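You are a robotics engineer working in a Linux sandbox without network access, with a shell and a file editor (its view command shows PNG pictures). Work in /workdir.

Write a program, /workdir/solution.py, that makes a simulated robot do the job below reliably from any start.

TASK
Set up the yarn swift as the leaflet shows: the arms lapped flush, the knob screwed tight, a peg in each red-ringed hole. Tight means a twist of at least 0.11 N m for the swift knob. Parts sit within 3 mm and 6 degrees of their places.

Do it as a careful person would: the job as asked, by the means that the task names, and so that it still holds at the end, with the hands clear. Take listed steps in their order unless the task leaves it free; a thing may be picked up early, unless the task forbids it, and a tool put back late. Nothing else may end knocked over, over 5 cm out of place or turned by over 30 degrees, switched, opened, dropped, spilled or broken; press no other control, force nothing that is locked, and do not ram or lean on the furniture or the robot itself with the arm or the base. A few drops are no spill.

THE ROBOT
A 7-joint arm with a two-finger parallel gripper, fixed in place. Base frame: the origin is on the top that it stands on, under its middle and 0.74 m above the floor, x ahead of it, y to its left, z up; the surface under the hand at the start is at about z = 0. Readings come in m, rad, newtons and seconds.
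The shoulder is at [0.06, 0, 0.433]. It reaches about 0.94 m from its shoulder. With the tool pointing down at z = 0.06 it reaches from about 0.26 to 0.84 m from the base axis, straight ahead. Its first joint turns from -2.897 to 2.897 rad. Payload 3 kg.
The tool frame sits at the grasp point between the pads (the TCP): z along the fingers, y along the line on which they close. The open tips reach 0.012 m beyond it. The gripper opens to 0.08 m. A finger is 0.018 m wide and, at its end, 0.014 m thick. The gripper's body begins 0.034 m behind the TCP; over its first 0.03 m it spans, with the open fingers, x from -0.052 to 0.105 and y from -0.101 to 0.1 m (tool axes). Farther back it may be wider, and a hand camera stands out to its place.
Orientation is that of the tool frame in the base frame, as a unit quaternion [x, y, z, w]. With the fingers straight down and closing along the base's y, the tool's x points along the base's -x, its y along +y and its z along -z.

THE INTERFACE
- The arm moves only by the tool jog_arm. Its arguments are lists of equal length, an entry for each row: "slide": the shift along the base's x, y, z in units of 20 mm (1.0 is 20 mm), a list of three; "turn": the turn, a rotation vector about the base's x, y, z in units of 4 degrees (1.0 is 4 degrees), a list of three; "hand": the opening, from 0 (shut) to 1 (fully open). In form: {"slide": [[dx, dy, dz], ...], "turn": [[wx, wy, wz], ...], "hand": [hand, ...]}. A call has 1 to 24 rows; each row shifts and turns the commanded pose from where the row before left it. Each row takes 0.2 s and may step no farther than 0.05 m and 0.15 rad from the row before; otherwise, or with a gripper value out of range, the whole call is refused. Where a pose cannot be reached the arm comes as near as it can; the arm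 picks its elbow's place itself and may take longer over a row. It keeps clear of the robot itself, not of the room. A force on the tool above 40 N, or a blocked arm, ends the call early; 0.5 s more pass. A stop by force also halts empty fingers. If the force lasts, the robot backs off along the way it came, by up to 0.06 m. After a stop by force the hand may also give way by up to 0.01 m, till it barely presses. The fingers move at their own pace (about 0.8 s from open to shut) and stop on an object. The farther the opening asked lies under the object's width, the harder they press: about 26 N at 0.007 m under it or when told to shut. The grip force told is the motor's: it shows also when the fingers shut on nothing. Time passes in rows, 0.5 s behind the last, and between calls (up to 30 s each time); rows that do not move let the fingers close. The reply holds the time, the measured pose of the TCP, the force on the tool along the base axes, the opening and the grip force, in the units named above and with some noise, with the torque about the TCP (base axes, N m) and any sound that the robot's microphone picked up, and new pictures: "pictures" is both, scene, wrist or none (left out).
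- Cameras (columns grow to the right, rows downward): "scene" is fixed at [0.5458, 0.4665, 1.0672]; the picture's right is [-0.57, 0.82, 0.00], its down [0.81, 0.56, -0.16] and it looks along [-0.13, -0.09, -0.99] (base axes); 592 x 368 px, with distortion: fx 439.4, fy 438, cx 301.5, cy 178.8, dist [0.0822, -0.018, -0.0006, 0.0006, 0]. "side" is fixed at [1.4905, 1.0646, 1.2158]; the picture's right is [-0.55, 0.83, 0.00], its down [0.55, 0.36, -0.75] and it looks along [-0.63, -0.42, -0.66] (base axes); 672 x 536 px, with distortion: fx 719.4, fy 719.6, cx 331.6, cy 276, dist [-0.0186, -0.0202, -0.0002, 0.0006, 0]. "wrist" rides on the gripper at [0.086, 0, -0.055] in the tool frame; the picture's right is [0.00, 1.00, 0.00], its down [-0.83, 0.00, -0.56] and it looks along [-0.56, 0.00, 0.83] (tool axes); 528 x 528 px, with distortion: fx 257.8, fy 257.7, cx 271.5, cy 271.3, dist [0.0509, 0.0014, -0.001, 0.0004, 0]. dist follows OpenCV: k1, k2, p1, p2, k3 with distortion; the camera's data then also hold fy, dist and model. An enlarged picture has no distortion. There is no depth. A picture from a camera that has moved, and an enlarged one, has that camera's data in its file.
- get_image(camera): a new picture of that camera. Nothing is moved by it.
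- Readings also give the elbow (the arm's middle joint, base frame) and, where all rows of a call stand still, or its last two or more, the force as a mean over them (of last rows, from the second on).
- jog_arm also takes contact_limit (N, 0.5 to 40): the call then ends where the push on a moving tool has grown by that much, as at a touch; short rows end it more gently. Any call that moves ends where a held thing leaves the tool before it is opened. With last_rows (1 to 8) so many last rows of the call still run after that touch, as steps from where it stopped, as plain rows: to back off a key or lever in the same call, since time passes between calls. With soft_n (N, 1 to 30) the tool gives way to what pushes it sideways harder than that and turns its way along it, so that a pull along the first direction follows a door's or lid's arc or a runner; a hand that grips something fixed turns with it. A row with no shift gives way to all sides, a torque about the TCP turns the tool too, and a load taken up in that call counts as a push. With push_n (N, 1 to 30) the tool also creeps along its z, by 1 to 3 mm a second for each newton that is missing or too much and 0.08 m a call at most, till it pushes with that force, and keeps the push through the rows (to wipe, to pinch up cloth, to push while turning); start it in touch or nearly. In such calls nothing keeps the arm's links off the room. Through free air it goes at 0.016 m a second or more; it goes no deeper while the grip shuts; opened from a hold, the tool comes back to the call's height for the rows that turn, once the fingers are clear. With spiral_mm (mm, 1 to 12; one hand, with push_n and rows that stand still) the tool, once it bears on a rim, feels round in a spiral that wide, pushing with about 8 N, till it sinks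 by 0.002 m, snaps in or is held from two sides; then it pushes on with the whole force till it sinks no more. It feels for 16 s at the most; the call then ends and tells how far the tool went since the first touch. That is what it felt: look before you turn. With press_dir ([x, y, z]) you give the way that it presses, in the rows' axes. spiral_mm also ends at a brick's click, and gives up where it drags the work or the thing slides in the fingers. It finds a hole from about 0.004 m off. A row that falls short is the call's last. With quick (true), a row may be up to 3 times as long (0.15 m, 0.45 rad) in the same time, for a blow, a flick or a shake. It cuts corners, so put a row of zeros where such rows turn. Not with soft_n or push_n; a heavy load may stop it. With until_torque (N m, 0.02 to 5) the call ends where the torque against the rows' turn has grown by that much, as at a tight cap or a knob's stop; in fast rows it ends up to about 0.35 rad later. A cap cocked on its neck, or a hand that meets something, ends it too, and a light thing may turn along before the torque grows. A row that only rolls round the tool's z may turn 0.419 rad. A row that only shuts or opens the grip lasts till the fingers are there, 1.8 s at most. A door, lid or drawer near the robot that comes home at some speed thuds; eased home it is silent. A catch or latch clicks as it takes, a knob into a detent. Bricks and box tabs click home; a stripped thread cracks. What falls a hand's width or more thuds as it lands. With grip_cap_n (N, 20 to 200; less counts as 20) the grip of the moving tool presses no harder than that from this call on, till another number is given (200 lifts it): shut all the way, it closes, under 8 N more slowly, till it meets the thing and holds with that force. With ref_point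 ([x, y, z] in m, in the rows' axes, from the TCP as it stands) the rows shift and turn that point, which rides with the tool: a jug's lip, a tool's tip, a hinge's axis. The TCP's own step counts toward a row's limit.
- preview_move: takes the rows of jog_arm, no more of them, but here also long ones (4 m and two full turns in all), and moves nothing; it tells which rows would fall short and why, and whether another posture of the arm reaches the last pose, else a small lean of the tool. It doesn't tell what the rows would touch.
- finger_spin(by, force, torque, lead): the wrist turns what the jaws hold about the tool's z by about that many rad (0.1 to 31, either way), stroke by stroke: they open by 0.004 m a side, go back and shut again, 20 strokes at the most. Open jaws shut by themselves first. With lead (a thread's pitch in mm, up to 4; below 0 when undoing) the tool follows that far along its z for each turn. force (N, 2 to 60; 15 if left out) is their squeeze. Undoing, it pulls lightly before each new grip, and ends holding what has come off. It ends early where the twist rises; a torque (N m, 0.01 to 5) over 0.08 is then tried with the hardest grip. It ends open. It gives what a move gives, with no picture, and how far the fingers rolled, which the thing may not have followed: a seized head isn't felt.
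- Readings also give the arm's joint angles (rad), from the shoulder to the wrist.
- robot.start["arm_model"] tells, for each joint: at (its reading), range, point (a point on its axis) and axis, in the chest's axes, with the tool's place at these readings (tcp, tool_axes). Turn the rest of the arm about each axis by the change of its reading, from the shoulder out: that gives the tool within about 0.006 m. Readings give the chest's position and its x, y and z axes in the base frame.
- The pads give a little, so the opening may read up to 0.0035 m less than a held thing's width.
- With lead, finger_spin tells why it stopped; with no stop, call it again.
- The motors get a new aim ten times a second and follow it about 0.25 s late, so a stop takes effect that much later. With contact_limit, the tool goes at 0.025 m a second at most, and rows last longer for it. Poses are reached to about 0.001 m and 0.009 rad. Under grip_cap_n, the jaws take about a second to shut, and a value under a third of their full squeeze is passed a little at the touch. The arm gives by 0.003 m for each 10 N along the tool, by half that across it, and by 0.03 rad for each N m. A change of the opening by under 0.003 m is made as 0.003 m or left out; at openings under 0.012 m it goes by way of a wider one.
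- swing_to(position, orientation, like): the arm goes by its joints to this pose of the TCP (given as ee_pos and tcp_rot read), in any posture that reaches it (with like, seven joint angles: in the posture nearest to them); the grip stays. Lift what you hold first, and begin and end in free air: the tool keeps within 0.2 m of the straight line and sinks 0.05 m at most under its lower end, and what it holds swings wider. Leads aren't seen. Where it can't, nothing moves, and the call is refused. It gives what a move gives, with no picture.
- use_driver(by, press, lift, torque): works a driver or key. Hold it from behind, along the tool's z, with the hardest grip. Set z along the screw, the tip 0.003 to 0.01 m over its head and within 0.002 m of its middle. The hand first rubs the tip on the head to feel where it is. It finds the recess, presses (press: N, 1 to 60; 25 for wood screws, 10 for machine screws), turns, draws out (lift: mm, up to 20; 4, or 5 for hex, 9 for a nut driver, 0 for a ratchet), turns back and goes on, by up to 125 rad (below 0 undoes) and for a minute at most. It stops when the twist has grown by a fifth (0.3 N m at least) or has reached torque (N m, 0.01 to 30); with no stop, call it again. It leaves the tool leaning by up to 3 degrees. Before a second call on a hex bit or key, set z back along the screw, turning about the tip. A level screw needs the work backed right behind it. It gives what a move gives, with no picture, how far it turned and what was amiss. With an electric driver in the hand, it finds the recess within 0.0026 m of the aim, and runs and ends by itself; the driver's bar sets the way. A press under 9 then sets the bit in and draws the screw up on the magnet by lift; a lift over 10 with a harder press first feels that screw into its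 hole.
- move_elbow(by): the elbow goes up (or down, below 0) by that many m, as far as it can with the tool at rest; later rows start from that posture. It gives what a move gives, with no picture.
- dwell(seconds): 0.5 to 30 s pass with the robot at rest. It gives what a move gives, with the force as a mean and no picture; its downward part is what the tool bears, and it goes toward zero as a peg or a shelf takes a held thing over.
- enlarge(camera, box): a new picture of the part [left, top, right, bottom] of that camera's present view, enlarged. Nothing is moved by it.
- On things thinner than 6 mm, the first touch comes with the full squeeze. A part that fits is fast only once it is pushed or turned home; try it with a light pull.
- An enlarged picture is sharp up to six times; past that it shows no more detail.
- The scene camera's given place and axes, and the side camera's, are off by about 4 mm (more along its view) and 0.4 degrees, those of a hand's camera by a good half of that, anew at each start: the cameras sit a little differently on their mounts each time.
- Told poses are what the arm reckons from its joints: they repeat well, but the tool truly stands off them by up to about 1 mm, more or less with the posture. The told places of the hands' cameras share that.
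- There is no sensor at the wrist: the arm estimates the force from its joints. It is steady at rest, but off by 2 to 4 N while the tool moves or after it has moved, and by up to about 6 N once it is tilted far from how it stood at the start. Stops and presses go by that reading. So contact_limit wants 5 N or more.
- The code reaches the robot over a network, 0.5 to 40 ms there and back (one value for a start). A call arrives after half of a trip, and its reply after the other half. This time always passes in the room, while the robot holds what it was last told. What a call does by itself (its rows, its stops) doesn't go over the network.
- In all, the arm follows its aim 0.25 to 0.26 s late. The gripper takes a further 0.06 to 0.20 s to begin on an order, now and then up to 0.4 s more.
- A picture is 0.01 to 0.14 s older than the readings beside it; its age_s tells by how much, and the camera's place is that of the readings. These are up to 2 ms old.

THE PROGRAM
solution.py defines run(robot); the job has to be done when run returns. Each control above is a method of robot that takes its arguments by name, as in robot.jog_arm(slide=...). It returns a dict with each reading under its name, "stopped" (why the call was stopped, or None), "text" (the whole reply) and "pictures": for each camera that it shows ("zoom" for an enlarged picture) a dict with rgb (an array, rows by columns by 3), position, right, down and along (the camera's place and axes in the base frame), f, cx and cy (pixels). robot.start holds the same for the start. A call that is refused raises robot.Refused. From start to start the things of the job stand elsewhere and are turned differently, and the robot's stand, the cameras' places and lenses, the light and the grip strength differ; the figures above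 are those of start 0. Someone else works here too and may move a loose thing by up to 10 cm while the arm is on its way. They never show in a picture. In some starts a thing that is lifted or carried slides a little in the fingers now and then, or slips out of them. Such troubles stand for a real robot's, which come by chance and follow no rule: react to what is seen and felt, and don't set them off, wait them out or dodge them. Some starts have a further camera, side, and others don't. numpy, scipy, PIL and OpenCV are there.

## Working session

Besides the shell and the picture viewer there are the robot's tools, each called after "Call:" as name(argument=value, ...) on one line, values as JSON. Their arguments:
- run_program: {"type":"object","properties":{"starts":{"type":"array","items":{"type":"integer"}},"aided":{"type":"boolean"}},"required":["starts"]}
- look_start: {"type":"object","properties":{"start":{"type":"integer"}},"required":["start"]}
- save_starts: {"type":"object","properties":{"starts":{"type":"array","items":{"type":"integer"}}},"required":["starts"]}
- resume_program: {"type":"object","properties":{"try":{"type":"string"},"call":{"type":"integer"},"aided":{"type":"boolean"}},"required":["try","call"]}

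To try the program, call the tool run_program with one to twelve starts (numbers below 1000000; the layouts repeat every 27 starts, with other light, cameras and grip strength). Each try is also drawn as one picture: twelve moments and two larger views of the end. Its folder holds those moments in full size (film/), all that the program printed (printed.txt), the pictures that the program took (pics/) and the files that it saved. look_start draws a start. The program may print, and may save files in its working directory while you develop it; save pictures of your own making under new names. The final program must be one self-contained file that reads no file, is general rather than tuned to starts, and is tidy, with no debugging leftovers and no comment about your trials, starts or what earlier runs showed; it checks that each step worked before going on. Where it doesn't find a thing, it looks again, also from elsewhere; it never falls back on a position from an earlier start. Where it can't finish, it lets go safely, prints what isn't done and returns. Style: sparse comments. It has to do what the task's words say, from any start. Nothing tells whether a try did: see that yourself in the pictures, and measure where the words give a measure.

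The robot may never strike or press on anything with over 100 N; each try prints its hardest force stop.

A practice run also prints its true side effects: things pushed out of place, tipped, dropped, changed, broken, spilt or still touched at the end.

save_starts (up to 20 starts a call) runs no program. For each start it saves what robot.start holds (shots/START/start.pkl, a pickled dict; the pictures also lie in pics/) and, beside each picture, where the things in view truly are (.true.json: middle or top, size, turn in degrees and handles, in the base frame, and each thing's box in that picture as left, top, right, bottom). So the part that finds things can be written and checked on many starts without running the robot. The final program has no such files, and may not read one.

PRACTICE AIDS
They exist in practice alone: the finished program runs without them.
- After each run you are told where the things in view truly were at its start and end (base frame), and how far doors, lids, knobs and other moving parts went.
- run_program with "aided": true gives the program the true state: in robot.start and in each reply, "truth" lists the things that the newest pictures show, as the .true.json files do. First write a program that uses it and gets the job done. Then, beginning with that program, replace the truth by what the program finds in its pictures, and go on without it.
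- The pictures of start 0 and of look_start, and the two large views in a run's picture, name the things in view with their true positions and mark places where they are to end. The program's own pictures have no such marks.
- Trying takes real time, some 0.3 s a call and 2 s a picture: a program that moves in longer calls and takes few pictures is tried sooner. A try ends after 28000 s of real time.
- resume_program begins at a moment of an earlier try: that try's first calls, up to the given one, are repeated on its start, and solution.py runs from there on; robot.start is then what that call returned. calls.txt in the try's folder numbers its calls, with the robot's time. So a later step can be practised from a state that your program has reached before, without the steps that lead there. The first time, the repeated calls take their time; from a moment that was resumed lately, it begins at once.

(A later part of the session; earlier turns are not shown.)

```bash
cd /workdir/dev; wc -l src/*.py; cat build.py; cat src/a_head.py src/b_parts.py src/c_view.py
```

```text
   79 src/a_head.py
  138 src/b_parts.py
  230 src/c_view.py
  135 src/d_body.py
  139 src/e_hand.py
  178 src/f_bench.py
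  415 src/g_scout.py
  436 src/h_job.py
 1750 total
import glob,sys
src=''.join(open(f).read() for f in sorted(glob.glob('/workdir/dev/src/*.py'))).rstrip('\n')+'\n'
def load():
    g={}; open('/tmp/sol.py','w').write(src); exec(compile(src,'/tmp/sol.py','exec'),g); return g
if __name__=='__main__':
    extra=''.join(open('/workdir/dev/'+a).read() for a in sys.argv[1:])
    open('/workdir/solution.py','w').write(src+extra); print(src.count('\n'),'lines')
"""Sets up the yarn swift: thrust ring, two lapped arms, knob and four pegs on the foot."""
from contextlib import suppress
from copy import copy
from itertools import product

import cv2
import numpy as np
from scipy.ndimage import maximum_filter1d
from scipy.spatial import Delaunay, cKDTree
from scipy.spatial.transform import Rotation

UP = np.array([0.0, 0.0, 1.0])
FLAT = np.array([1.0, 1.0, 0.0])
SHOULDER = np.array([0.06, 0.0, 0.433])


class Trouble(Exception):
    """A step that could not be done."""


class Mishap(Trouble):
    """A knock, a drop or a move that fell short; the step can be tried again."""


# ---------------------------------------------------------------- geometry

def turn(vector):
    return Rotation.from_rotvec(vector).as_matrix()


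def heading(angle):
    return np.array([np.cos(angle), np.sin(angle), 0.0])


def bearing(vector):
    return np.arctan2(vector[..., 1], vector[..., 0])


def wrap(angle, period=2 * np.pi):
    return (angle + period / 2) % period - period / 2


def length(vector):
    return np.linalg.norm(vector, axis=-1)


def ramp(x, zero, one):
    return np.clip((x - zero) / (one - zero), 0, 1)


class Frame:
    """A rigid placement; calling it carries points into the parent's axes."""

    def __init__(self, p=(0, 0, 0), R=np.eye(3)):
        self.p, self.R = np.array(p, float), np.array(R, float)

    def __call__(self, points):
        return np.asarray(points) @ self.R.T + self.p

    def __matmul__(self, other):
        return Frame(self(other.p), self.R @ other.R)

    def inverse(self):
        return Frame(-self.p @ self.R, self.R.T)


def upright(p, yaw=0.0):
    return Frame(p, turn(UP * yaw))


def lathe(*profile, at=0.0):
    angles = np.arange(48) * np.pi / 24
    return np.array([(at + r * np.cos(a), r * np.sin(a), z) for r, z in profile for a in angles])


def block(xs, ys, zs, pitch=np.inf):
    spans = [np.linspace(a, b, max(2, int(np.ceil(abs(b - a) / pitch)) + 1)) for a, b in (xs, ys, zs)]
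    return np.array(list(product(*spans)))


# ---------------------------------------------------------------- the kit

class Shape:
    """Convex pieces, each with its colour: solids make the outline, marks lie on top or under it."""

    def __init__(self, solids, marks=(), under=()):
        self.solids, self.marks, self.under = list(solids), list(marks), list(under)


class Pattern:
    """Spots that must (1), should (0.5) or must not (-1) show a colour, and the turns to try."""

    def __init__(self, terms, period=0.0, turns=1):
        self.terms, self.yaws = terms, np.arange(turns) * period / turns


def circle(radius, z, at=0.0, every=4):
    return lathe((radius, z), at=at)[::every]


def grid(xs, ys, zs):
    return np.array(list(product(xs, ys, zs)), float)


def arm_marks(notch_up, hub_only):
    marks = [(None, lathe((0.0056, 0.009 if notch_up else 0.018)))]
    if notch_up:
        marks += [(None, block((x, x), (-0.012, 0.012), (0.018, 0.018))) for x in (-NOTCH, NOTCH)]
    if not hub_only:
        marks += [('red', lathe((0.0119, 0.0186), at=x)) for x in (-PEG_RADIUS, PEG_RADIUS)]
        marks += [(None, lathe((0.0043, 0.018), at=x)) for x in (-0.17, -0.11, 0.11, 0.17)]
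    return marks


def arm_shape(notch_up, hub_only=False):
    width, face = (-0.0149, 0.0149), 0.009 if notch_up else 0.018
    solids = [('wood', block((-0.19, -NOTCH), width, (0, 0.018), 0.02)),
              ('wood', block((NOTCH, 0.19), width, (0, 0.018), 0.02)),
              ('wood', block((-NOTCH, NOTCH), width, (face - 0.009, face)))]
    return Shape([] if hub_only else solids, arm_marks(notch_up, hub_only),
                 [(colour, OVERTURNED(points)) for colour, points in arm_marks(not notch_up, hub_only)])


def board(xs, heights):
    """Points on the leaning leaflet, from the middle of its lower edge."""
    return np.array([(x, 0.585 * z, z) for x in xs for z in heights])


PEG_RADIUS, NOTCH, LEAFLET_TOP = 0.14, 0.0154, 0.265
RING_SEAT, ARM_SEAT, CROSS_TOP, KNOB_SEAT, THREAD_START, SPINDLE_TOP = 0.040, 0.049, 0.067, 0.068, 0.0753, 0.082
TENON, RACK_SEAT = 0.015, 0.009
RACK_SLOTS = (-0.0675, -0.0225, 0.0225, 0.0675)
THREAD_PITCH, KNOB_TORQUE = 0.00125, 0.2
OVERTURNED = Frame((0, 0, 0.018), turn([np.pi, 0, 0]))

FOOT = Shape([('wood', lathe((0.0702, 0.0084), (0.0699, 0.018), (0.0674, 0.0208))),
              ('wood', lathe((0.022, 0.03), (0.022, RING_SEAT)))])
RING = Shape([('brass', lathe((0.019, 0), (0.02, 0.001), (0.02, 0.008), (0.019, 0.009)))],
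             [(None, lathe((0.0056, 0.009)))])
KNOB = Shape([('red', lathe((0.011, 0.005), (0.017, 0.0078), (0.017, 0.0223), (0.016, 0.0252), (0.0148, 0.0263))),
              ('red', lathe((0.0112, 0), (0.0112, 0.008)))],
             under=[(None, lathe((0.0045, 0)))])
PEG = Shape([('bluish', lathe((0.008, TENON), (0.008, 0.076))),
             (None, lathe((0.0055, 0.0822), (0.009, 0.0873), (0.009, 0.0926), (0.0081, 0.094), (0.0031, 0.0974))),
             (None, lathe((0.0028, 0), (0.004, 0.001), (0.004, TENON)))])
SEATED_PEG = Shape(PEG.solids[:2])
LEAFLET = Shape([('paper', board((-0.21, 0.21), (0, LEAFLET_TOP)))])

FOOT_PATTERN = Pattern([('dark wood', 1, np.vstack([circle(r, 0.024, every=3) for r in (0.035, 0.05, 0.06)])),
                        ('dark wood', -1, circle(0.08, 0.014, every=2)),
                        ('table', 0.5, circle(0.088, 0.01, every=2))])
RING_PATTERN = Pattern([('brass', 1, circle(0.015, 0.009)), ('brass', -1, circle(0.027, 0.005))])
KNOB_PATTERN = Pattern([('red', 1, circle(0.011, 0.018)), ('red', 1, circle(0.002, 0.018, every=12)),
                        ('red', -1, circle(0.03, 0.014)), ('table', 0.5, circle(0.034, 0.014))])
STRAY_KNOB_PATTERN = Pattern([('red', 1, circle(0.009, 0.018)), ('red', -1, circle(0.03, 0.014))])
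STRAY_PEG_PATTERN = Pattern([('blue', 1, grid(np.linspace(-0.036, 0.036, 7), [0], [0.009])),
                             ('blue', -1, grid([-0.03, 0, 0.03], [-0.018, 0.018], [0.009])),
                             ('blue', -0.3, grid([-0.058, 0.058], [0], [0.009]))], np.pi, 48)
STANDING_PEG_PATTERN = Pattern([('blue', 1, circle(0.003, 0.05)), ('blue', -1, circle(0.04, 0.05))])
STRAY_ARM_PATTERN = Pattern([('wood', 1, grid(np.linspace(-0.182, 0.182, 12), [0], [0.018])),
                             ('dark wood', -1, grid([-0.09, -0.05, 0.05, 0.09], [0], [0.018])),
                             ('wood', -1, grid(np.linspace(-0.18, 0.18, 7), [-0.03, 0.03], [0.012])),
                             ('wood', -0.2, grid([-0.205, 0.205], [0], [0.012]))], np.pi, 120)
ARM_PATTERN = Pattern([('wood', 1, grid([-0.182, -0.09, -0.06, -0.03, 0.03, 0.06, 0.09, 0.182], [-0.008, 0.008], [0.018])),
                       ('dark wood', -1, grid([-0.09, -0.05, 0.05, 0.09], [0], [0.018])),
                       ('reddish', 1, np.vstack([circle(0.008, 0.018, x, 8) for x in (-PEG_RADIUS, PEG_RADIUS)])),
                       ('table', 1, grid(np.linspace(-0.18, 0.18, 7), [-0.028, 0.028], [0.009]))], np.pi, 120)
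RACK_PATTERN = Pattern([('blue', 1, grid(RACK_SLOTS, [0], [0.035, 0.055, 0.075, 0.097])),
                        ('table', -1, grid(np.linspace(-0.09, 0.09, 7), [-0.01, 0.01], [0.024]))], np.pi, 60)
LEAFLET_PATTERN = Pattern([('paper', 1, board(np.linspace(-0.195, 0.195, 9), [0.015, 0.07, 0.13, 0.19, 0.25])),
                           ('bare', -1, board(np.linspace(-0.195, 0.195, 9), [0.015, 0.07, 0.13, 0.19, 0.25])),
                           ('paper', -1, np.vstack([board([-0.23, 0.23], [0.015, 0.07, 0.13, 0.19, 0.25]),
                                                    board(np.linspace(-0.195, 0.195, 5), [0.285])])),
                           ('bare', 1, grid(np.linspace(-0.195, 0.195, 9), [-0.018], [0]))], 2 * np.pi, 120)


class Kind:
    """A part's looks and bulk, and the pitches at which it can lie on the table.

    It is gripped across `width`, at the height `middle`; an arm `offset` from its hub.
    """

    def __init__(self, shape, patterns, bulk, width=0.0, middle=0.0, pitches=(0,), offset=0.0):
        self.shape, self.patterns, self.bulk, self.pitches = shape, patterns, bulk, np.array(pitches)
        self.width, self.middle, self.offset, self.opening = width, UP * middle, offset, width + 0.019
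        self.box = np.array([bulk.min(0), bulk.max(0)])
        self.centre, self.radius = self.box.mean(0), np.ptp(self.box, axis=0).max() / 2

    def lay(self, point, axes):
        """The frame in which the part, turned so, rests on a point with its centre above it."""
        lowest = ((self.bulk - self.centre) @ axes[2]).min()
        return Frame(point - axes @ self.centre - UP * lowest, axes)

    def rests(self, place):
        """The frames in which the part may lie at a place, on the table or on the foot."""
        tips = [(0, pitch, 0) for pitch in self.pitches] + [(roll, 0, 0) for roll in (-np.pi / 2, np.pi / 2) if self.offset]
        yaws = np.arange(3 if self.shape is KNOB else 1) * np.pi / 3
        return [self.lay(place.p + UP * level, turn(UP * yaw) @ place.R @ turn(tip)) for level, yaw, tip in product((0, 0.021), yaws, tips)]


ARM_BULK = block((-0.19, 0.19), (-0.015, 0.015), (0, 0.018), 0.018)
PEG_BULK = lathe((0.004, 0), *[(0.0088, z) for z in (0.015, 0.035, 0.055, 0.075, 0.093)], (0.003, 0.097))[::6]
LEAFLET_BULK = np.vstack([board(np.linspace(-0.21, 0.21, 18), np.linspace(0, LEAFLET_TOP, 12)),
                          block((-0.21, 0.21), (0.193, 0.193), (0, 0.2), 0.05)])
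ARMS, PEGS = ('lower arm', 'upper arm'), ('peg 1', 'peg 2', 'peg 3', 'peg 4')
HUBS = {name: arm_shape(name == ARMS[0], hub_only=True) for name in ARMS}
KINDS = {
    'foot': Kind(FOOT, [FOOT_PATTERN], lathe((0.07, 0.02), (0.046, 0.021), (0.022, RING_SEAT), (0.005, 0.06),
                                             (0.005, SPINDLE_TOP))[::2]),
    'rack': Kind(None, [RACK_PATTERN], block((-0.1, 0.1), (-0.018, 0.018), (0.01, 0.024), 0.015)),
    'ring': Kind(RING, [RING_PATTERN], lathe((0.02, 0), (0.02, 0.009))[::4], 0.04, 0.0045),
    'knob': Kind(KNOB, [KNOB_PATTERN, STRAY_KNOB_PATTERN], lathe((0.011, 0), (0.017, 0.008), (0.017, 0.0265))[::4],
                 0.034, 0.015, (0, np.pi / 2, -np.pi / 2, np.pi)),
    **{name: Kind(arm_shape(name == ARMS[0]), [ARM_PATTERN, STRAY_ARM_PATTERN], ARM_BULK, 0.03, 0.009, (0, np.pi), 0.033)
       for name in ARMS},
    **dict.fromkeys(PEGS, Kind(PEG, [STRAY_PEG_PATTERN, STANDING_PEG_PATTERN], PEG_BULK, 0.016, 0.064, (np.pi / 2, -np.pi / 2))),
}

# ---------------------------------------------------------------- pictures

def chroma(rgb):
    log = np.log(cv2.GaussianBlur(rgb.astype(np.float32), (0, 0), 0.8) + 6)
    return np.dstack([log[..., 0] - log[..., 1], log[..., 1] - log[..., 2], log.mean(2)])


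def table_tone(tones):
    """The commonest cool, bright colour among these samples."""
    tones = tones[tones[:, 2] > 3.9]
    bins = np.arange(-0.6, 0.6, 0.02)
    count = cv2.GaussianBlur(np.histogram2d(tones[:, 0], tones[:, 1], bins)[0], (0, 0), 1.5)
    middles = bins[:-1] + 0.01
    peak = np.unravel_index(np.argmax(count * np.exp(-8 * np.add.outer(middles, middles))), count.shape)
    return np.median(tones[length(tones[:, :2] - middles[list(peak)]) < 0.06], axis=0)


def sample(image, pixels):
    pixels = np.clip(pixels, -9, 9999).astype(np.float32)
    return cv2.remap(image, pixels[..., 0], pixels[..., 1], cv2.INTER_LINEAR)


class View:
    """An undistorted picture with its camera; `seen` is zero where something hides the view."""

    def __init__(self, picture, camera, tone):
        self.camera, self.tone = camera, tone
        self.f = np.array([picture['f'], picture.get('fy', picture['f'])])
        self.c = np.array([picture['cx'], picture['cy']])
        self.rgb = picture['rgb'].astype(np.float32)
        self.seen = np.ones(self.rgb.shape[:2], np.float32)
        if picture.get('dist') is not None:
            lens = np.array([[self.f[0], 0, self.c[0]], [0, self.f[1], self.c[1]], [0, 0, 1]])
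            self.rgb, self.seen = (cv2.undistort(image, lens, np.array(picture['dist']))
                                   for image in (self.rgb, self.seen))
        self.whole = cv2.erode(np.float32(self.seen > 0.99), np.ones((5, 5)), borderValue=0)
        self.seen = self.whole.copy()
        self.colours = {}

    def project(self, points, shift=Frame()):
        local = (self.camera @ shift).inverse()(points)
        return local[..., :2] / np.maximum(local[..., 2:], 1e-3) * self.f + self.c

    def depth(self, points):
        return (points - self.camera.p) @ self.camera.R[:, 2]

    def zoom(self, points):
        """Pixels to the metre at these points."""
        return self.f[0] / max(np.median(self.depth(points)), 0.05)

    def hull(self, points):
        """The corners of the outline of a convex body, in order."""
        points = points[self.depth(points) > 0.012]
        if len(points) < 3:
            return points[:0]
        return points[cv2.convexHull(np.float32(self.project(points)), returnPoints=False)[:, 0]]

    def cover(self, points):
        mask = np.zeros(self.seen.shape, np.float32)
        corners = self.hull(points)
        if len(corners):
            cv2.fillConvexPoly(mask, np.int32(np.round(self.project(corners))), 1.0)
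        return mask

    def hide(self, points, rim=4):
        self.seen = self.seen * (1 - cv2.dilate(self.cover(points), np.ones((2 * rim + 1,) * 2)))

    def colour(self, name):
        """How far each pixel belongs to a material, from 0 to 1."""
        if not self.colours:
            red, yellow, bright = cv2.split(np.float32(chroma(self.rgb) - self.tone))
            strength, hue = np.hypot(red, yellow), np.degrees(np.arctan2(yellow, red))
            warm = ramp(strength, 0.12, 0.24) * ramp(hue, 18, 30) * ramp(hue, 95, 80)
            brass = ramp(yellow, 0.25, 0.4) * ramp(hue, 55, 62) * ramp(hue, 110, 100)
            glint = ramp(yellow, 0.08, 0.16) * ramp(self.rgb[..., :2].min(2), 225, 245)
            self.colours = {
                'table': ramp(strength, 0.16, 0.08) * ramp(bright, -1.3, -1.0),
                'bare': ramp(red, 0.06, 0.03) * ramp(strength, 0.16, 0.1) * ramp(bright, -0.8, -0.5),
                'paper': ramp(red, 0.03, 0.06) * ramp(strength, 0.26, 0.18) * ramp(bright, -0.55, -0.3),
                'ink': cv2.morphologyEx(bright, cv2.MORPH_BLACKHAT, np.ones((5, 5))) > 0.1,
                'wood': warm,
                'dark wood': warm * ramp(red, 0.26, 0.34) * ramp(hue, 58, 52),
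                'brass': np.maximum(brass, glint),
                'red': ramp(red - abs(yellow) * 1.5, 0.05, 0.25),
                'reddish': ramp(red - yellow, 0.04, 0.16) * ramp(strength, 0.15, 0.3),
                'blue': ramp(-red - yellow, 0.12, 0.28),
                'bluish': ramp(-red - yellow - 0.15 * np.clip(bright, -1, 0), 0.04, 0.24),
            }
        return self.colours[name]

    def outline(self, shape, frame):
        """Visible points on the outline of a shape: (colour, points in its axes, outward normals)."""
        bodies = [frame(points) for _, points in shape.solids]
        covers = [self.cover(body) for body in bodies] if len(bodies) > 1 else []
        marks = shape.marks if frame.R[:, 2] @ (self.camera.p - frame.p) > 0 else shape.under
        for k, (colour, points) in enumerate(shape.solids + marks):
            corners = self.hull(frame(points))
            if len(corners) < 2:
                continue
            corners = np.vstack([corners, corners[:1]])
            sides = np.diff(self.project(corners), axis=0)
            run = np.r_[0, np.cumsum(length(sides))]
            spots = np.arange(0.5, run[-1], max(np.clip(run[-1] / 60, 2, 6), run[-1] / 3000))
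            side = np.searchsorted(run, spots) - 1
            near = 1 / self.depth(corners)
            share = (spots - run[side]) / (run[side + 1] - run[side])
            share = share * near[side + 1] / (share * near[side + 1] + (1 - share) * near[side])
            points = corners[side] + share[:, None] * (corners[side + 1] - corners[side])
            normals = sides[side, ::-1] * [1, -1] / length(sides[side])[:, None]
            pixels = self.project(points)[None]
            keep = sample(self.seen, pixels)[0] > 0.99
            if k < len(covers):
                others = np.max(covers[:k] + covers[k + 1:], axis=0)
                keep &= sample(others, pixels + 2.5 * normals)[0] < 0.5
            if keep.any():
                yield colour, frame.inverse()(points[keep]), normals[keep]

    def edges(self, points, normals, colour, reach, shift=Frame()):
        """Along each normal, the edge where the colour ends (any edge, without a colour)."""
        pixels, zoom = self.project(points, shift), self.zoom(points)
        reach, deep = np.clip(reach * zoom, 2, 90), int(max(4, 0.0024 * zoom))
        count = int(2 * reach) + 1
        steps = np.arange(-count - deep - 4, count + deep + 5) / 2
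        line = pixels[:, None] + steps[:, None] * normals[:, None]
        across = 1.2 * normals[:, None, ::-1] * [1, -1]
        profile = sum(sample(self.rgb, line + k * across) for k in (-1, 0, 1)) / 3
        jump, slope = (length(np.roll(profile, k, 1) - np.roll(profile, -k, 1))[:, 2:-2] for k in (2, 8))
        steps, line = steps[2:-2], line[:, 2:-2]
        before, after = np.roll(jump, 1, 1), np.roll(jump, -1, 1)
        floor = np.maximum(3 + 2 * np.percentile(jump, 25), 0.25 * maximum_filter1d(jump, 2 * deep + 1))
        score = (jump >= before) * (jump > after) * (jump > floor) * jump / (jump + 20) * ramp(jump / (slope + 1), 0.3, 0.42)
        score *= (sample(self.seen, line) > 0.99) * (abs(steps) <= count / 2) * np.exp(-0.5 * (steps / reach) ** 2)
        if colour:
            share = cv2.blur(sample(self.colour(colour), line), (5, 1))
            inside = np.roll(maximum_filter1d(share, deep - 1), deep // 2 + 3, 1)
            outside = np.roll(share, -6, 1)
            score *= (inside > 0.3) * (inside - 0.85 * np.minimum(inside, outside))
        best = np.arange(len(pixels)), np.argmax(score, axis=1)
        bend = np.minimum(before[best] - 2 * jump[best] + after[best], -1e-6)
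        offset = steps[best[1]] + 0.25 * np.clip((before[best] - after[best]) / bend, -2, 2)
        return pixels + offset[:, None] * normals, score[best] > 0

    def match(self, shape, frame, within=0.0004):
        """The share of a shape's outline that lies on edges, as a mean over its visible pieces."""
        shares = []
        for colour, points, normals in self.outline(shape, frame):
            points = frame(points)
            found, good = self.edges(points, normals, colour, 2.5 * within)
            if len(points) >= 8:
                shares.append(np.mean(good & (length(found - self.project(points)) < max(1, within * self.zoom(points)))))
        return np.mean(shares) if shares else 0.0


def fit(views, shape, guess, slack, reach, axes=np.eye(3), camera_slack=np.zeros(6)):
    """Lay a shape's outline on the edges in the views.

    slack is how far it may shift and turn along the axes. Returns its frame, the share of the
    outline that lies on edges, and the shift of the camera that explains the views best.
    """
    scale = np.r_[slack, camera_slack]
    free = np.flatnonzero(scale)

    def placed(state):
        d = state * scale
        return (Frame(guess.p + axes @ d[:3], turn(axes @ d[3:6]) @ guess.R),
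                Frame(d[6:9], turn(d[9:])))

    def misses(state):
        frame, shift = placed(state)
        return np.concatenate([((view.project(frame(points), shift) - found) * normals).sum(1) / blur
                               for view, points, normals, found, blur in marks])

    state = np.zeros(12)
    for span in np.geomspace(reach, 0.0005, 7):
        frame, shift = placed(state)
        marks, shown = [], 0
        for view in views:
            for colour, points, normals in view.outline(shape, frame):
                found, good = view.edges(frame(points), normals, colour, span, shift)
                blur = np.hypot(0.35, 1e-4 * view.zoom(frame(points)))
                marks.append((view, points[good], normals[good], found[good], blur))
                shown += len(points)
        if sum(len(mark[1]) for mark in marks) < 12:
            return guess, 0.0, Frame()
        for _ in range(3):
            miss = misses(state)
            slope = np.column_stack([(misses(state + step) - miss) / 1e-3 for step in np.eye(12)[free] * 1e-3])
            weight = min(1, 40 * len(views) / len(miss)) / (1 + (miss / max(1.5, 1.5 * np.median(abs(miss)))) ** 2) ** 2
            state[free] -= np.linalg.solve(slope.T * weight @ slope + np.eye(len(free)),
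                                           slope.T @ (weight * miss) + state[free])
    frame, shift = placed(state)
    return frame, np.sum(abs(misses(state)) < 2.5) / shown, shift


def ground_plan(view, image, middle, count, cell, z=0.0):
    """The image as seen from straight above, on the level z."""
    axis = np.arange(-count, count + 1) * cell
    points = np.stack(np.meshgrid(axis + middle[0], axis + middle[1], [z], indexing='ij'), -1)[:, :, 0]
    return sample(image * view.seen, view.project(points))


def search(view, pattern, middle, half, cell=0.004):
    """The best places for a pattern within a square, as (score, frame), the best first."""
    rim = int(max(length(points[:, :2]).max() for _, _, points in pattern.terms) / cell) + 2
    count = int(half / cell)
    size, layers = 2 * count + 1, {}
    best, best_yaw = np.full((size, size), -9.0), np.zeros((size, size))
    for yaw in pattern.yaws:
        terms = []
        for colour, weight, points in pattern.terms:
            total = np.zeros((size, size), np.float32)
            for x, y, z in upright((0, 0, 0), yaw)(points):
                key = colour, round(z, 4)
                if key not in layers:
                    layers[key] = ground_plan(view, 2 * view.colour(colour) - 1, middle, count + rim, cell, z)
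                i, j = rim + round(x / cell), rim + round(y / cell)
                total += layers[key][i:i + size, j:j + size]
            terms.append(total * (weight / len(points)) + 1 - abs(weight))
        score = 0.7 * np.min(terms, axis=0) + 0.3 * np.mean(terms, axis=0)
        best_yaw[score > best] = yaw
        best = np.maximum(best, score)
    ranking = best + 0.1 * cv2.blur(best, (3, 3))
    places = []
    for _ in range(4):
        i, j = np.unravel_index(np.argmax(ranking), ranking.shape)
        places.append((best[i, j], upright(middle * FLAT + np.array([i - count, j - count, 0]) * cell, best_yaw[i, j])))
        cv2.circle(ranking, (int(j), int(i)), int(max(0.04 / cell, rim / 4)), -9.0, -1)
    return places
```

```bash
cd /workdir/dev; cat src/d_body.py src/e_hand.py
```

```text
# ---------------------------------------------------------------- the robot's body
# A pose is [x, y, z, yaw, tilt]: the hand camera looks along yaw; a positive tilt raises it.

def spin(axes, angles):
    return turn(axes * np.asarray(angles)[..., None])


def tool_axes(poses):
    poses = np.asarray(poses)
    return spin(UP, poses[..., 3]) @ np.diag([-1.0, 1.0, -1.0]) @ spin(np.array([0.0, 1.0, 0.0]), poses[..., 4])


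def tool_frame(pose):
    return Frame(pose[:3], tool_axes(pose))


def azimuth(poses):
    return bearing(poses[..., :3] - SHOULDER)


def poses_of(points, yaws, tilts):
    """Poses with each yaw counted the way that the wrist can turn."""
    poses = np.zeros(np.shape(yaws) + (5,))
    poses[..., :3], poses[..., 4] = points, tilts
    poses[..., 3] = azimuth(poses) + np.pi / 4 + wrap(yaws - azimuth(poses) - np.pi / 4)
    return poses


def raised(poses, height):
    return poses + np.r_[UP * height, 0, 0]


def within_reach(poses):
    """The poses, moved in or out so far that the elbow is neither folded nor stretched."""
    poses = np.array(poses)
    along, outward = tool_axes(poses)[..., 2], spin(UP, azimuth(poses))[..., 0]
    flange = poses[..., :3] - 0.207 * along - SHOULDER
    aside = flange - along * (flange * along).sum(-1, keepdims=True)
    wrist = flange - 0.088 * aside / length(aside)[..., None]
    radius = length(wrist * FLAT)
    least, most = (np.sqrt(np.maximum(span ** 2 - wrist[..., 2] ** 2, 0.14 ** 2)) for span in (0.245, 0.712))
    poses[..., :3] += outward * (np.clip(radius, least, most) - radius)[..., None]
    return poses


def shaft(poses):
    """The way up from each pose: straight till the fingers are clear, then as the arm's reach allows."""
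    straight = np.clip(poses[..., 2:3], 0.03, 0.045)
    way = {height: raised(poses, height) for height in np.arange(7) * 0.015}
    return np.array([pose + ramp(height, straight, 0.09) * (within_reach(pose) - pose) for height, pose in way.items()])


def glide(start, goal, bulge=None):
    """Poses along a straight way or, with a bulge, along an arc round the base."""
    swing = azimuth(goal) - azimuth(start)
    count = 2 + int(max(length(goal[:3] - start[:3]) / 0.02, abs(goal[3] - start[3]) / 0.12, abs(swing) / 0.05))
    share = np.linspace(0, 1, count)
    poses = np.linspace(start, goal, count)
    if bulge is not None:
        radii = np.linspace(*(length((pose[:3] - SHOULDER) * FLAT) for pose in (start, goal)), count)
        radii += bulge * np.sin(np.pi * share)
        poses[:, :2] = (SHOULDER + radii[:, None] * spin(UP, azimuth(start) + share * swing)[..., 0])[:, :2]
    poses[:, 3] += azimuth(poses) - azimuth(start) - share * swing
    poses[1:-1] = within_reach(poses)[1:-1]
    return poses


def finger_boxes(opening):
    """Corner pairs of the fingers' boxes, in the tool's axes."""
    gap = opening / 2
    return [np.sort(np.array(box) * [1, side, 1], axis=0) for side in (1, -1)
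            for box in (((-0.009, gap, -0.008), (0.009, gap + 0.014, 0.012)),
                        ((-0.011, gap + 0.005, -0.02), (0.011, gap + 0.021, -0.008)),
                        ((-0.011, gap + 0.008, -0.034), (0.011, gap + 0.027, -0.02)))]


HAND_BOXES = [np.array(box) for box in (((-0.024, -0.102, -0.06), (0.024, 0.102, -0.034)),
                                        ((-0.032, -0.104, -0.126), (0.032, 0.104, -0.06)),
                                        ((-0.053, -0.017, -0.09), (0.0, 0.017, -0.048)),
                                        ((0.0, -0.015, -0.1), (0.114, 0.015, -0.051)),
                                        ((-0.045, -0.09, -0.165), (0.045, 0.09, -0.1)))]
PALM = block((-0.02, 0.016), (-0.1, 0.1), (-0.045, -0.034))
STAND = np.vstack([block((-0.19, 0.15), (-0.13, 0.21), (0.07, 0.1), 0.03),
                   block((-0.16, -0.1), (0.13, 0.19), (0.1, 0.7), 0.06)])
BASE = lathe((0.09, 0.13), (0.085, 0.16), (0.075, 0.19), (0.065, 0.22), at=SHOULDER[0])[::3]
BALL = Rotation.random(80, 0).apply(UP)


class Chain:
    """The arm's kinematics, for many postures at once."""

    def __init__(self, start):
        model, chest = start['arm_model'], Frame(start['chest position'], np.transpose(start['chest axes']))
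        self.at, self.range = np.array(model['at']), np.array(model['range'])
        self.points, self.axes = chest(model['point']), np.array(model['axis']) @ chest.R.T
        self.axes /= length(self.axes)[:, None]
        self.tool = chest @ Frame(model['tcp'], np.transpose(model['tool_axes']))

    def forward(self, q):
        R, p = np.tile(np.eye(3), (len(q), 1, 1)), np.zeros((len(q), 3))
        points, axes = [], []
        for k in range(7):
            points.append(R @ self.points[k] + p)
            axes.append(R @ self.axes[k])
            R = R @ spin(self.axes[k], q[:, k] - self.at[k])
            p = points[-1] - R @ self.points[k]
        return np.stack(points, 1), np.stack(axes, 1), R @ self.tool.p + p, R @ self.tool.R

    def solve(self, poses):
        """Elbow-up joint angles for the poses, and how far they stay from the joints' ends."""
        around = azimuth(poses)
        q = np.tile([0.0, 0.5, 0.0, 1.9, 0.0, 0.7, 0.0], (len(poses), 1))
        q[:, 0], q[:, 6] = around, around - poses[:, 3]
        wanted, ease = tool_axes(poses), np.array([1, 1, 0.15, 1, 1, 1, 1])
        for _ in range(9):
            points, axes, p, R = self.forward(q)
            error = np.hstack([poses[:, :3] - p, 0.3 * Rotation.from_matrix(wanted @ R.transpose(0, 2, 1)).as_rotvec()])
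            slope = np.concatenate([np.cross(axes, p[:, None] - points), 0.3 * axes], 2) * ease[:, None]
            step = ease * np.linalg.solve(slope @ slope.transpose(0, 2, 1) + 1e-4 * np.eye(7), slope @ error[..., None])[..., 0]
            q += step / np.maximum(1, abs(step).max(1, keepdims=True) / 0.6)
        spare = np.minimum(q - self.range[:, 0], self.range[:, 1] - q).min(1)
        return q, np.where(length(error) < 0.001, np.minimum(spare, q[:, 3] - 0.55), -1)

    def limbs(self, q):
        """The links as (from, to, radius), from the wrist to the base."""
        points, axes, p, R = self.forward(q)
        shoulder, elbow, wrist = points[:, 1], points[:, 3], points[:, 4]
        forearm = wrist - 0.384 * axes[:, 4]
        bulge = wrist + 0.075 * axes[:, 5]
        return [(p - 0.17 * R[..., 2], p - 0.25 * R[..., 2], 0.055), (p - 0.207 * R[..., 2], wrist, 0.06),
                (bulge, (forearm + wrist) / 2, 0.06), (forearm, wrist, 0.06),
                (elbow - 0.05 * axes[:, 3], elbow + 0.05 * axes[:, 3], 0.075),
                (shoulder, points[:, 2], 0.08), (shoulder - 0.3 * UP, shoulder, 0.125)]



def camera_of(picture):
    axes = np.transpose([picture['right'], picture['down'], picture['along']])
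    return Frame(picture['position'], Rotation.from_matrix(axes).as_matrix())


class Hand:
    """Moves the arm and the gripper, and takes the pictures."""

    def __init__(self, robot):
        self.robot, self.state, self.chain = robot, robot.start, Chain(robot.start)
        self.asked, self.width, self.resting = min(self.opening, 0.08), 0.0, True
        self.lens = robot.start['pictures']['wrist']
        self.tool = Frame(robot.start['ee_pos'], self.chain.tool.R)
        self.mount = self.tool.inverse() @ camera_of(self.lens)
        self.wrist_shift, self.scene_shift, self.tone = Frame(), np.zeros(3), None

    @property
    def opening(self):
        return self.state['opening']

    @property
    def pose(self):
        axes = Rotation.from_quat(self.state['tcp_rot']).as_matrix()
        point = np.array(self.state['ee_pos'])
        rough = azimuth(point) - self.state['joint angles'][6]
        return np.r_[point, rough + wrap(bearing(axes[:, 1]) - np.pi / 2 - rough), np.arcsin(axes[2, 0])]

    def note(self, reply, touch=False):
        """Take in the readings after a move. Returns whether a touch ended it."""
        self.state, self.resting = reply, False
        if self.width and self.opening < self.width - 0.004:
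            self.width = 0.0
            raise Mishap('a part slipped out of the fingers')
        if reply['stopped'] and not touch:
            raise Mishap(f'the arm was stopped: {reply["stopped"]}')
        return bool(reply['stopped'])

    def jog(self, poses, **options):
        """One row to each pose. Returns whether a touch ended the call."""
        points = np.vstack([self.state['ee_pos'], poses[:, :3]])
        axes = Rotation.concatenate([Rotation.from_quat(self.state['tcp_rot']), Rotation.from_matrix(tool_axes(poses))])
        reply = self.robot.jog_arm(slide=(np.diff(points, axis=0) / 0.02).tolist(),
                                   turn=((axes[1:] * axes[:-1].inv()).as_rotvec(degrees=True) / 4).tolist(),
                                   hand=[self.asked / 0.08] * len(poses), **options)
        return self.note(reply, 'contact_limit' in options)

    def swing(self, leg):
        """Cross free air by the joints, in short stretches; this keeps the elbow up."""
        stops = leg[np.linspace(0, len(leg) - 1, 2 + len(leg) // 7).round().astype(int)[1:]]
        for pose, joints in zip(stops, self.chain.solve(stops)[0]):
            try:
                self.note(self.robot.swing_to(position=pose[:3].tolist(), like=joints.tolist(),
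                                              orientation=Rotation.from_matrix(tool_axes(pose)).as_quat().tolist()))
            except self.robot.Refused:
                self.follow([pose])

    def follow(self, *legs, step=0.03, **options):
        """Go along the legs, each a list of poses. Returns whether a touch ended the move."""
        rows = [self.pose]
        for leg in legs:
            leg = np.vstack([rows[-1], leg])
            moves = np.diff(leg, axis=0)
            clock = np.r_[0, np.cumsum(np.maximum(length(moves[:, :3]) / step, length(moves[:, 3:]) / 0.12))]
            ticks = np.linspace(0, clock[-1], int(clock[-1]) + 2)[1:]
            rows += [*np.column_stack([np.interp(ticks, clock, column) for column in leg.T]), leg[-1]]
        rows = np.array(rows[1:] + rows[-1:])
        for first in range(0, len(rows), 24):
            if first and length(self.pose[:3] - rows[first - 1, :3]) > 0.015:
                raise Mishap('the arm could not follow its way')
            if self.jog(rows[first:first + 24], **options):
                return True
        return False

    def move(self, goal, step=0.03, within=0.002):
        for _ in range(3):
            self.follow([goal], step=step)
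            if length((self.pose - goal) * [1, 1, 1, 0.1, 0.1]) < within:
                return
        if length(self.pose[:3] - goal[:3]) > 0.003:
            raise Mishap('a pose is out of reach')

    def feel(self, way, force):
        """Creep along the way. Returns whether something stopped the hand before its end."""
        return self.follow(way, step=0.004, contact_limit=force)

    def rise(self):
        self.follow(shaft(self.pose)[1:], step=0.015)

    def grip(self, opening):
        self.asked, self.width = opening, 0.0
        for _ in range(2):
            self.jog(np.tile(self.pose, (3, 1)))

    def rest(self):
        if not self.resting:
            self.note(self.robot.dwell(seconds=0.5))
            self.resting = True

    def wrist_view(self, picture):
        self.tool = Frame(self.state['ee_pos'], camera_of(picture).R @ self.mount.R.T)
        if self.tone is None:
            self.tone = table_tone(chroma(picture['rgb']).reshape(-1, 3))
        view = View(picture, self.tool @ self.mount @ self.wrist_shift, self.tone)
        for body in [PALM] + [block(*box.T) for box in finger_boxes(self.opening)]:
            view.hide(self.tool(body))
        return view

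    def look(self):
        self.rest()
        return self.wrist_view(self.robot.get_image(camera='wrist')['pictures']['wrist'])

    def zoom(self, point, radius):
        """An enlarged wrist picture of what lies within the radius of a point."""
        self.rest()
        local = (tool_frame(self.pose) @ self.mount @ self.wrist_shift).inverse()(point)
        size, depth = len(self.lens['rgb']), max(local[2], 0.02)
        half = int(np.clip(self.lens['f'] * radius / depth, 44, size / 2 - 1))
        middle = local[:2] / depth * self.lens['f'] + [self.lens['cx'], self.lens['cy']]
        x, y = np.clip(middle, half, size - half - 1).astype(int).tolist()
        reply = self.robot.enlarge(camera='wrist', box=[x - half, y - half, x + half, y + half])
        return self.wrist_view(reply['pictures']['zoom'])

    def hide_robot(self, view, joints):
        joints = np.array([joints])
        for start, end, radius in self.chain.limbs(joints):
            view.hide(np.vstack([start + BALL * (radius + 0.015), end + BALL * (radius + 0.015)]))
        tool = Frame(*(part[0] for part in self.chain.forward(joints)[2:]))
        for box in HAND_BOXES + finger_boxes(0.08):
            view.hide(tool(block(*box.T)))
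        view.hide(STAND[STAND[:, 2] <= 0.1])

    def overview(self):
        picture = self.robot.get_image(camera='scene')['pictures']['scene']
        view = View(picture, Frame(self.scene_shift) @ camera_of(picture),
                    table_tone(chroma(picture['rgb']).reshape(-1, 3)))
        self.hide_robot(view, self.state['joint angles'])
        return view
```

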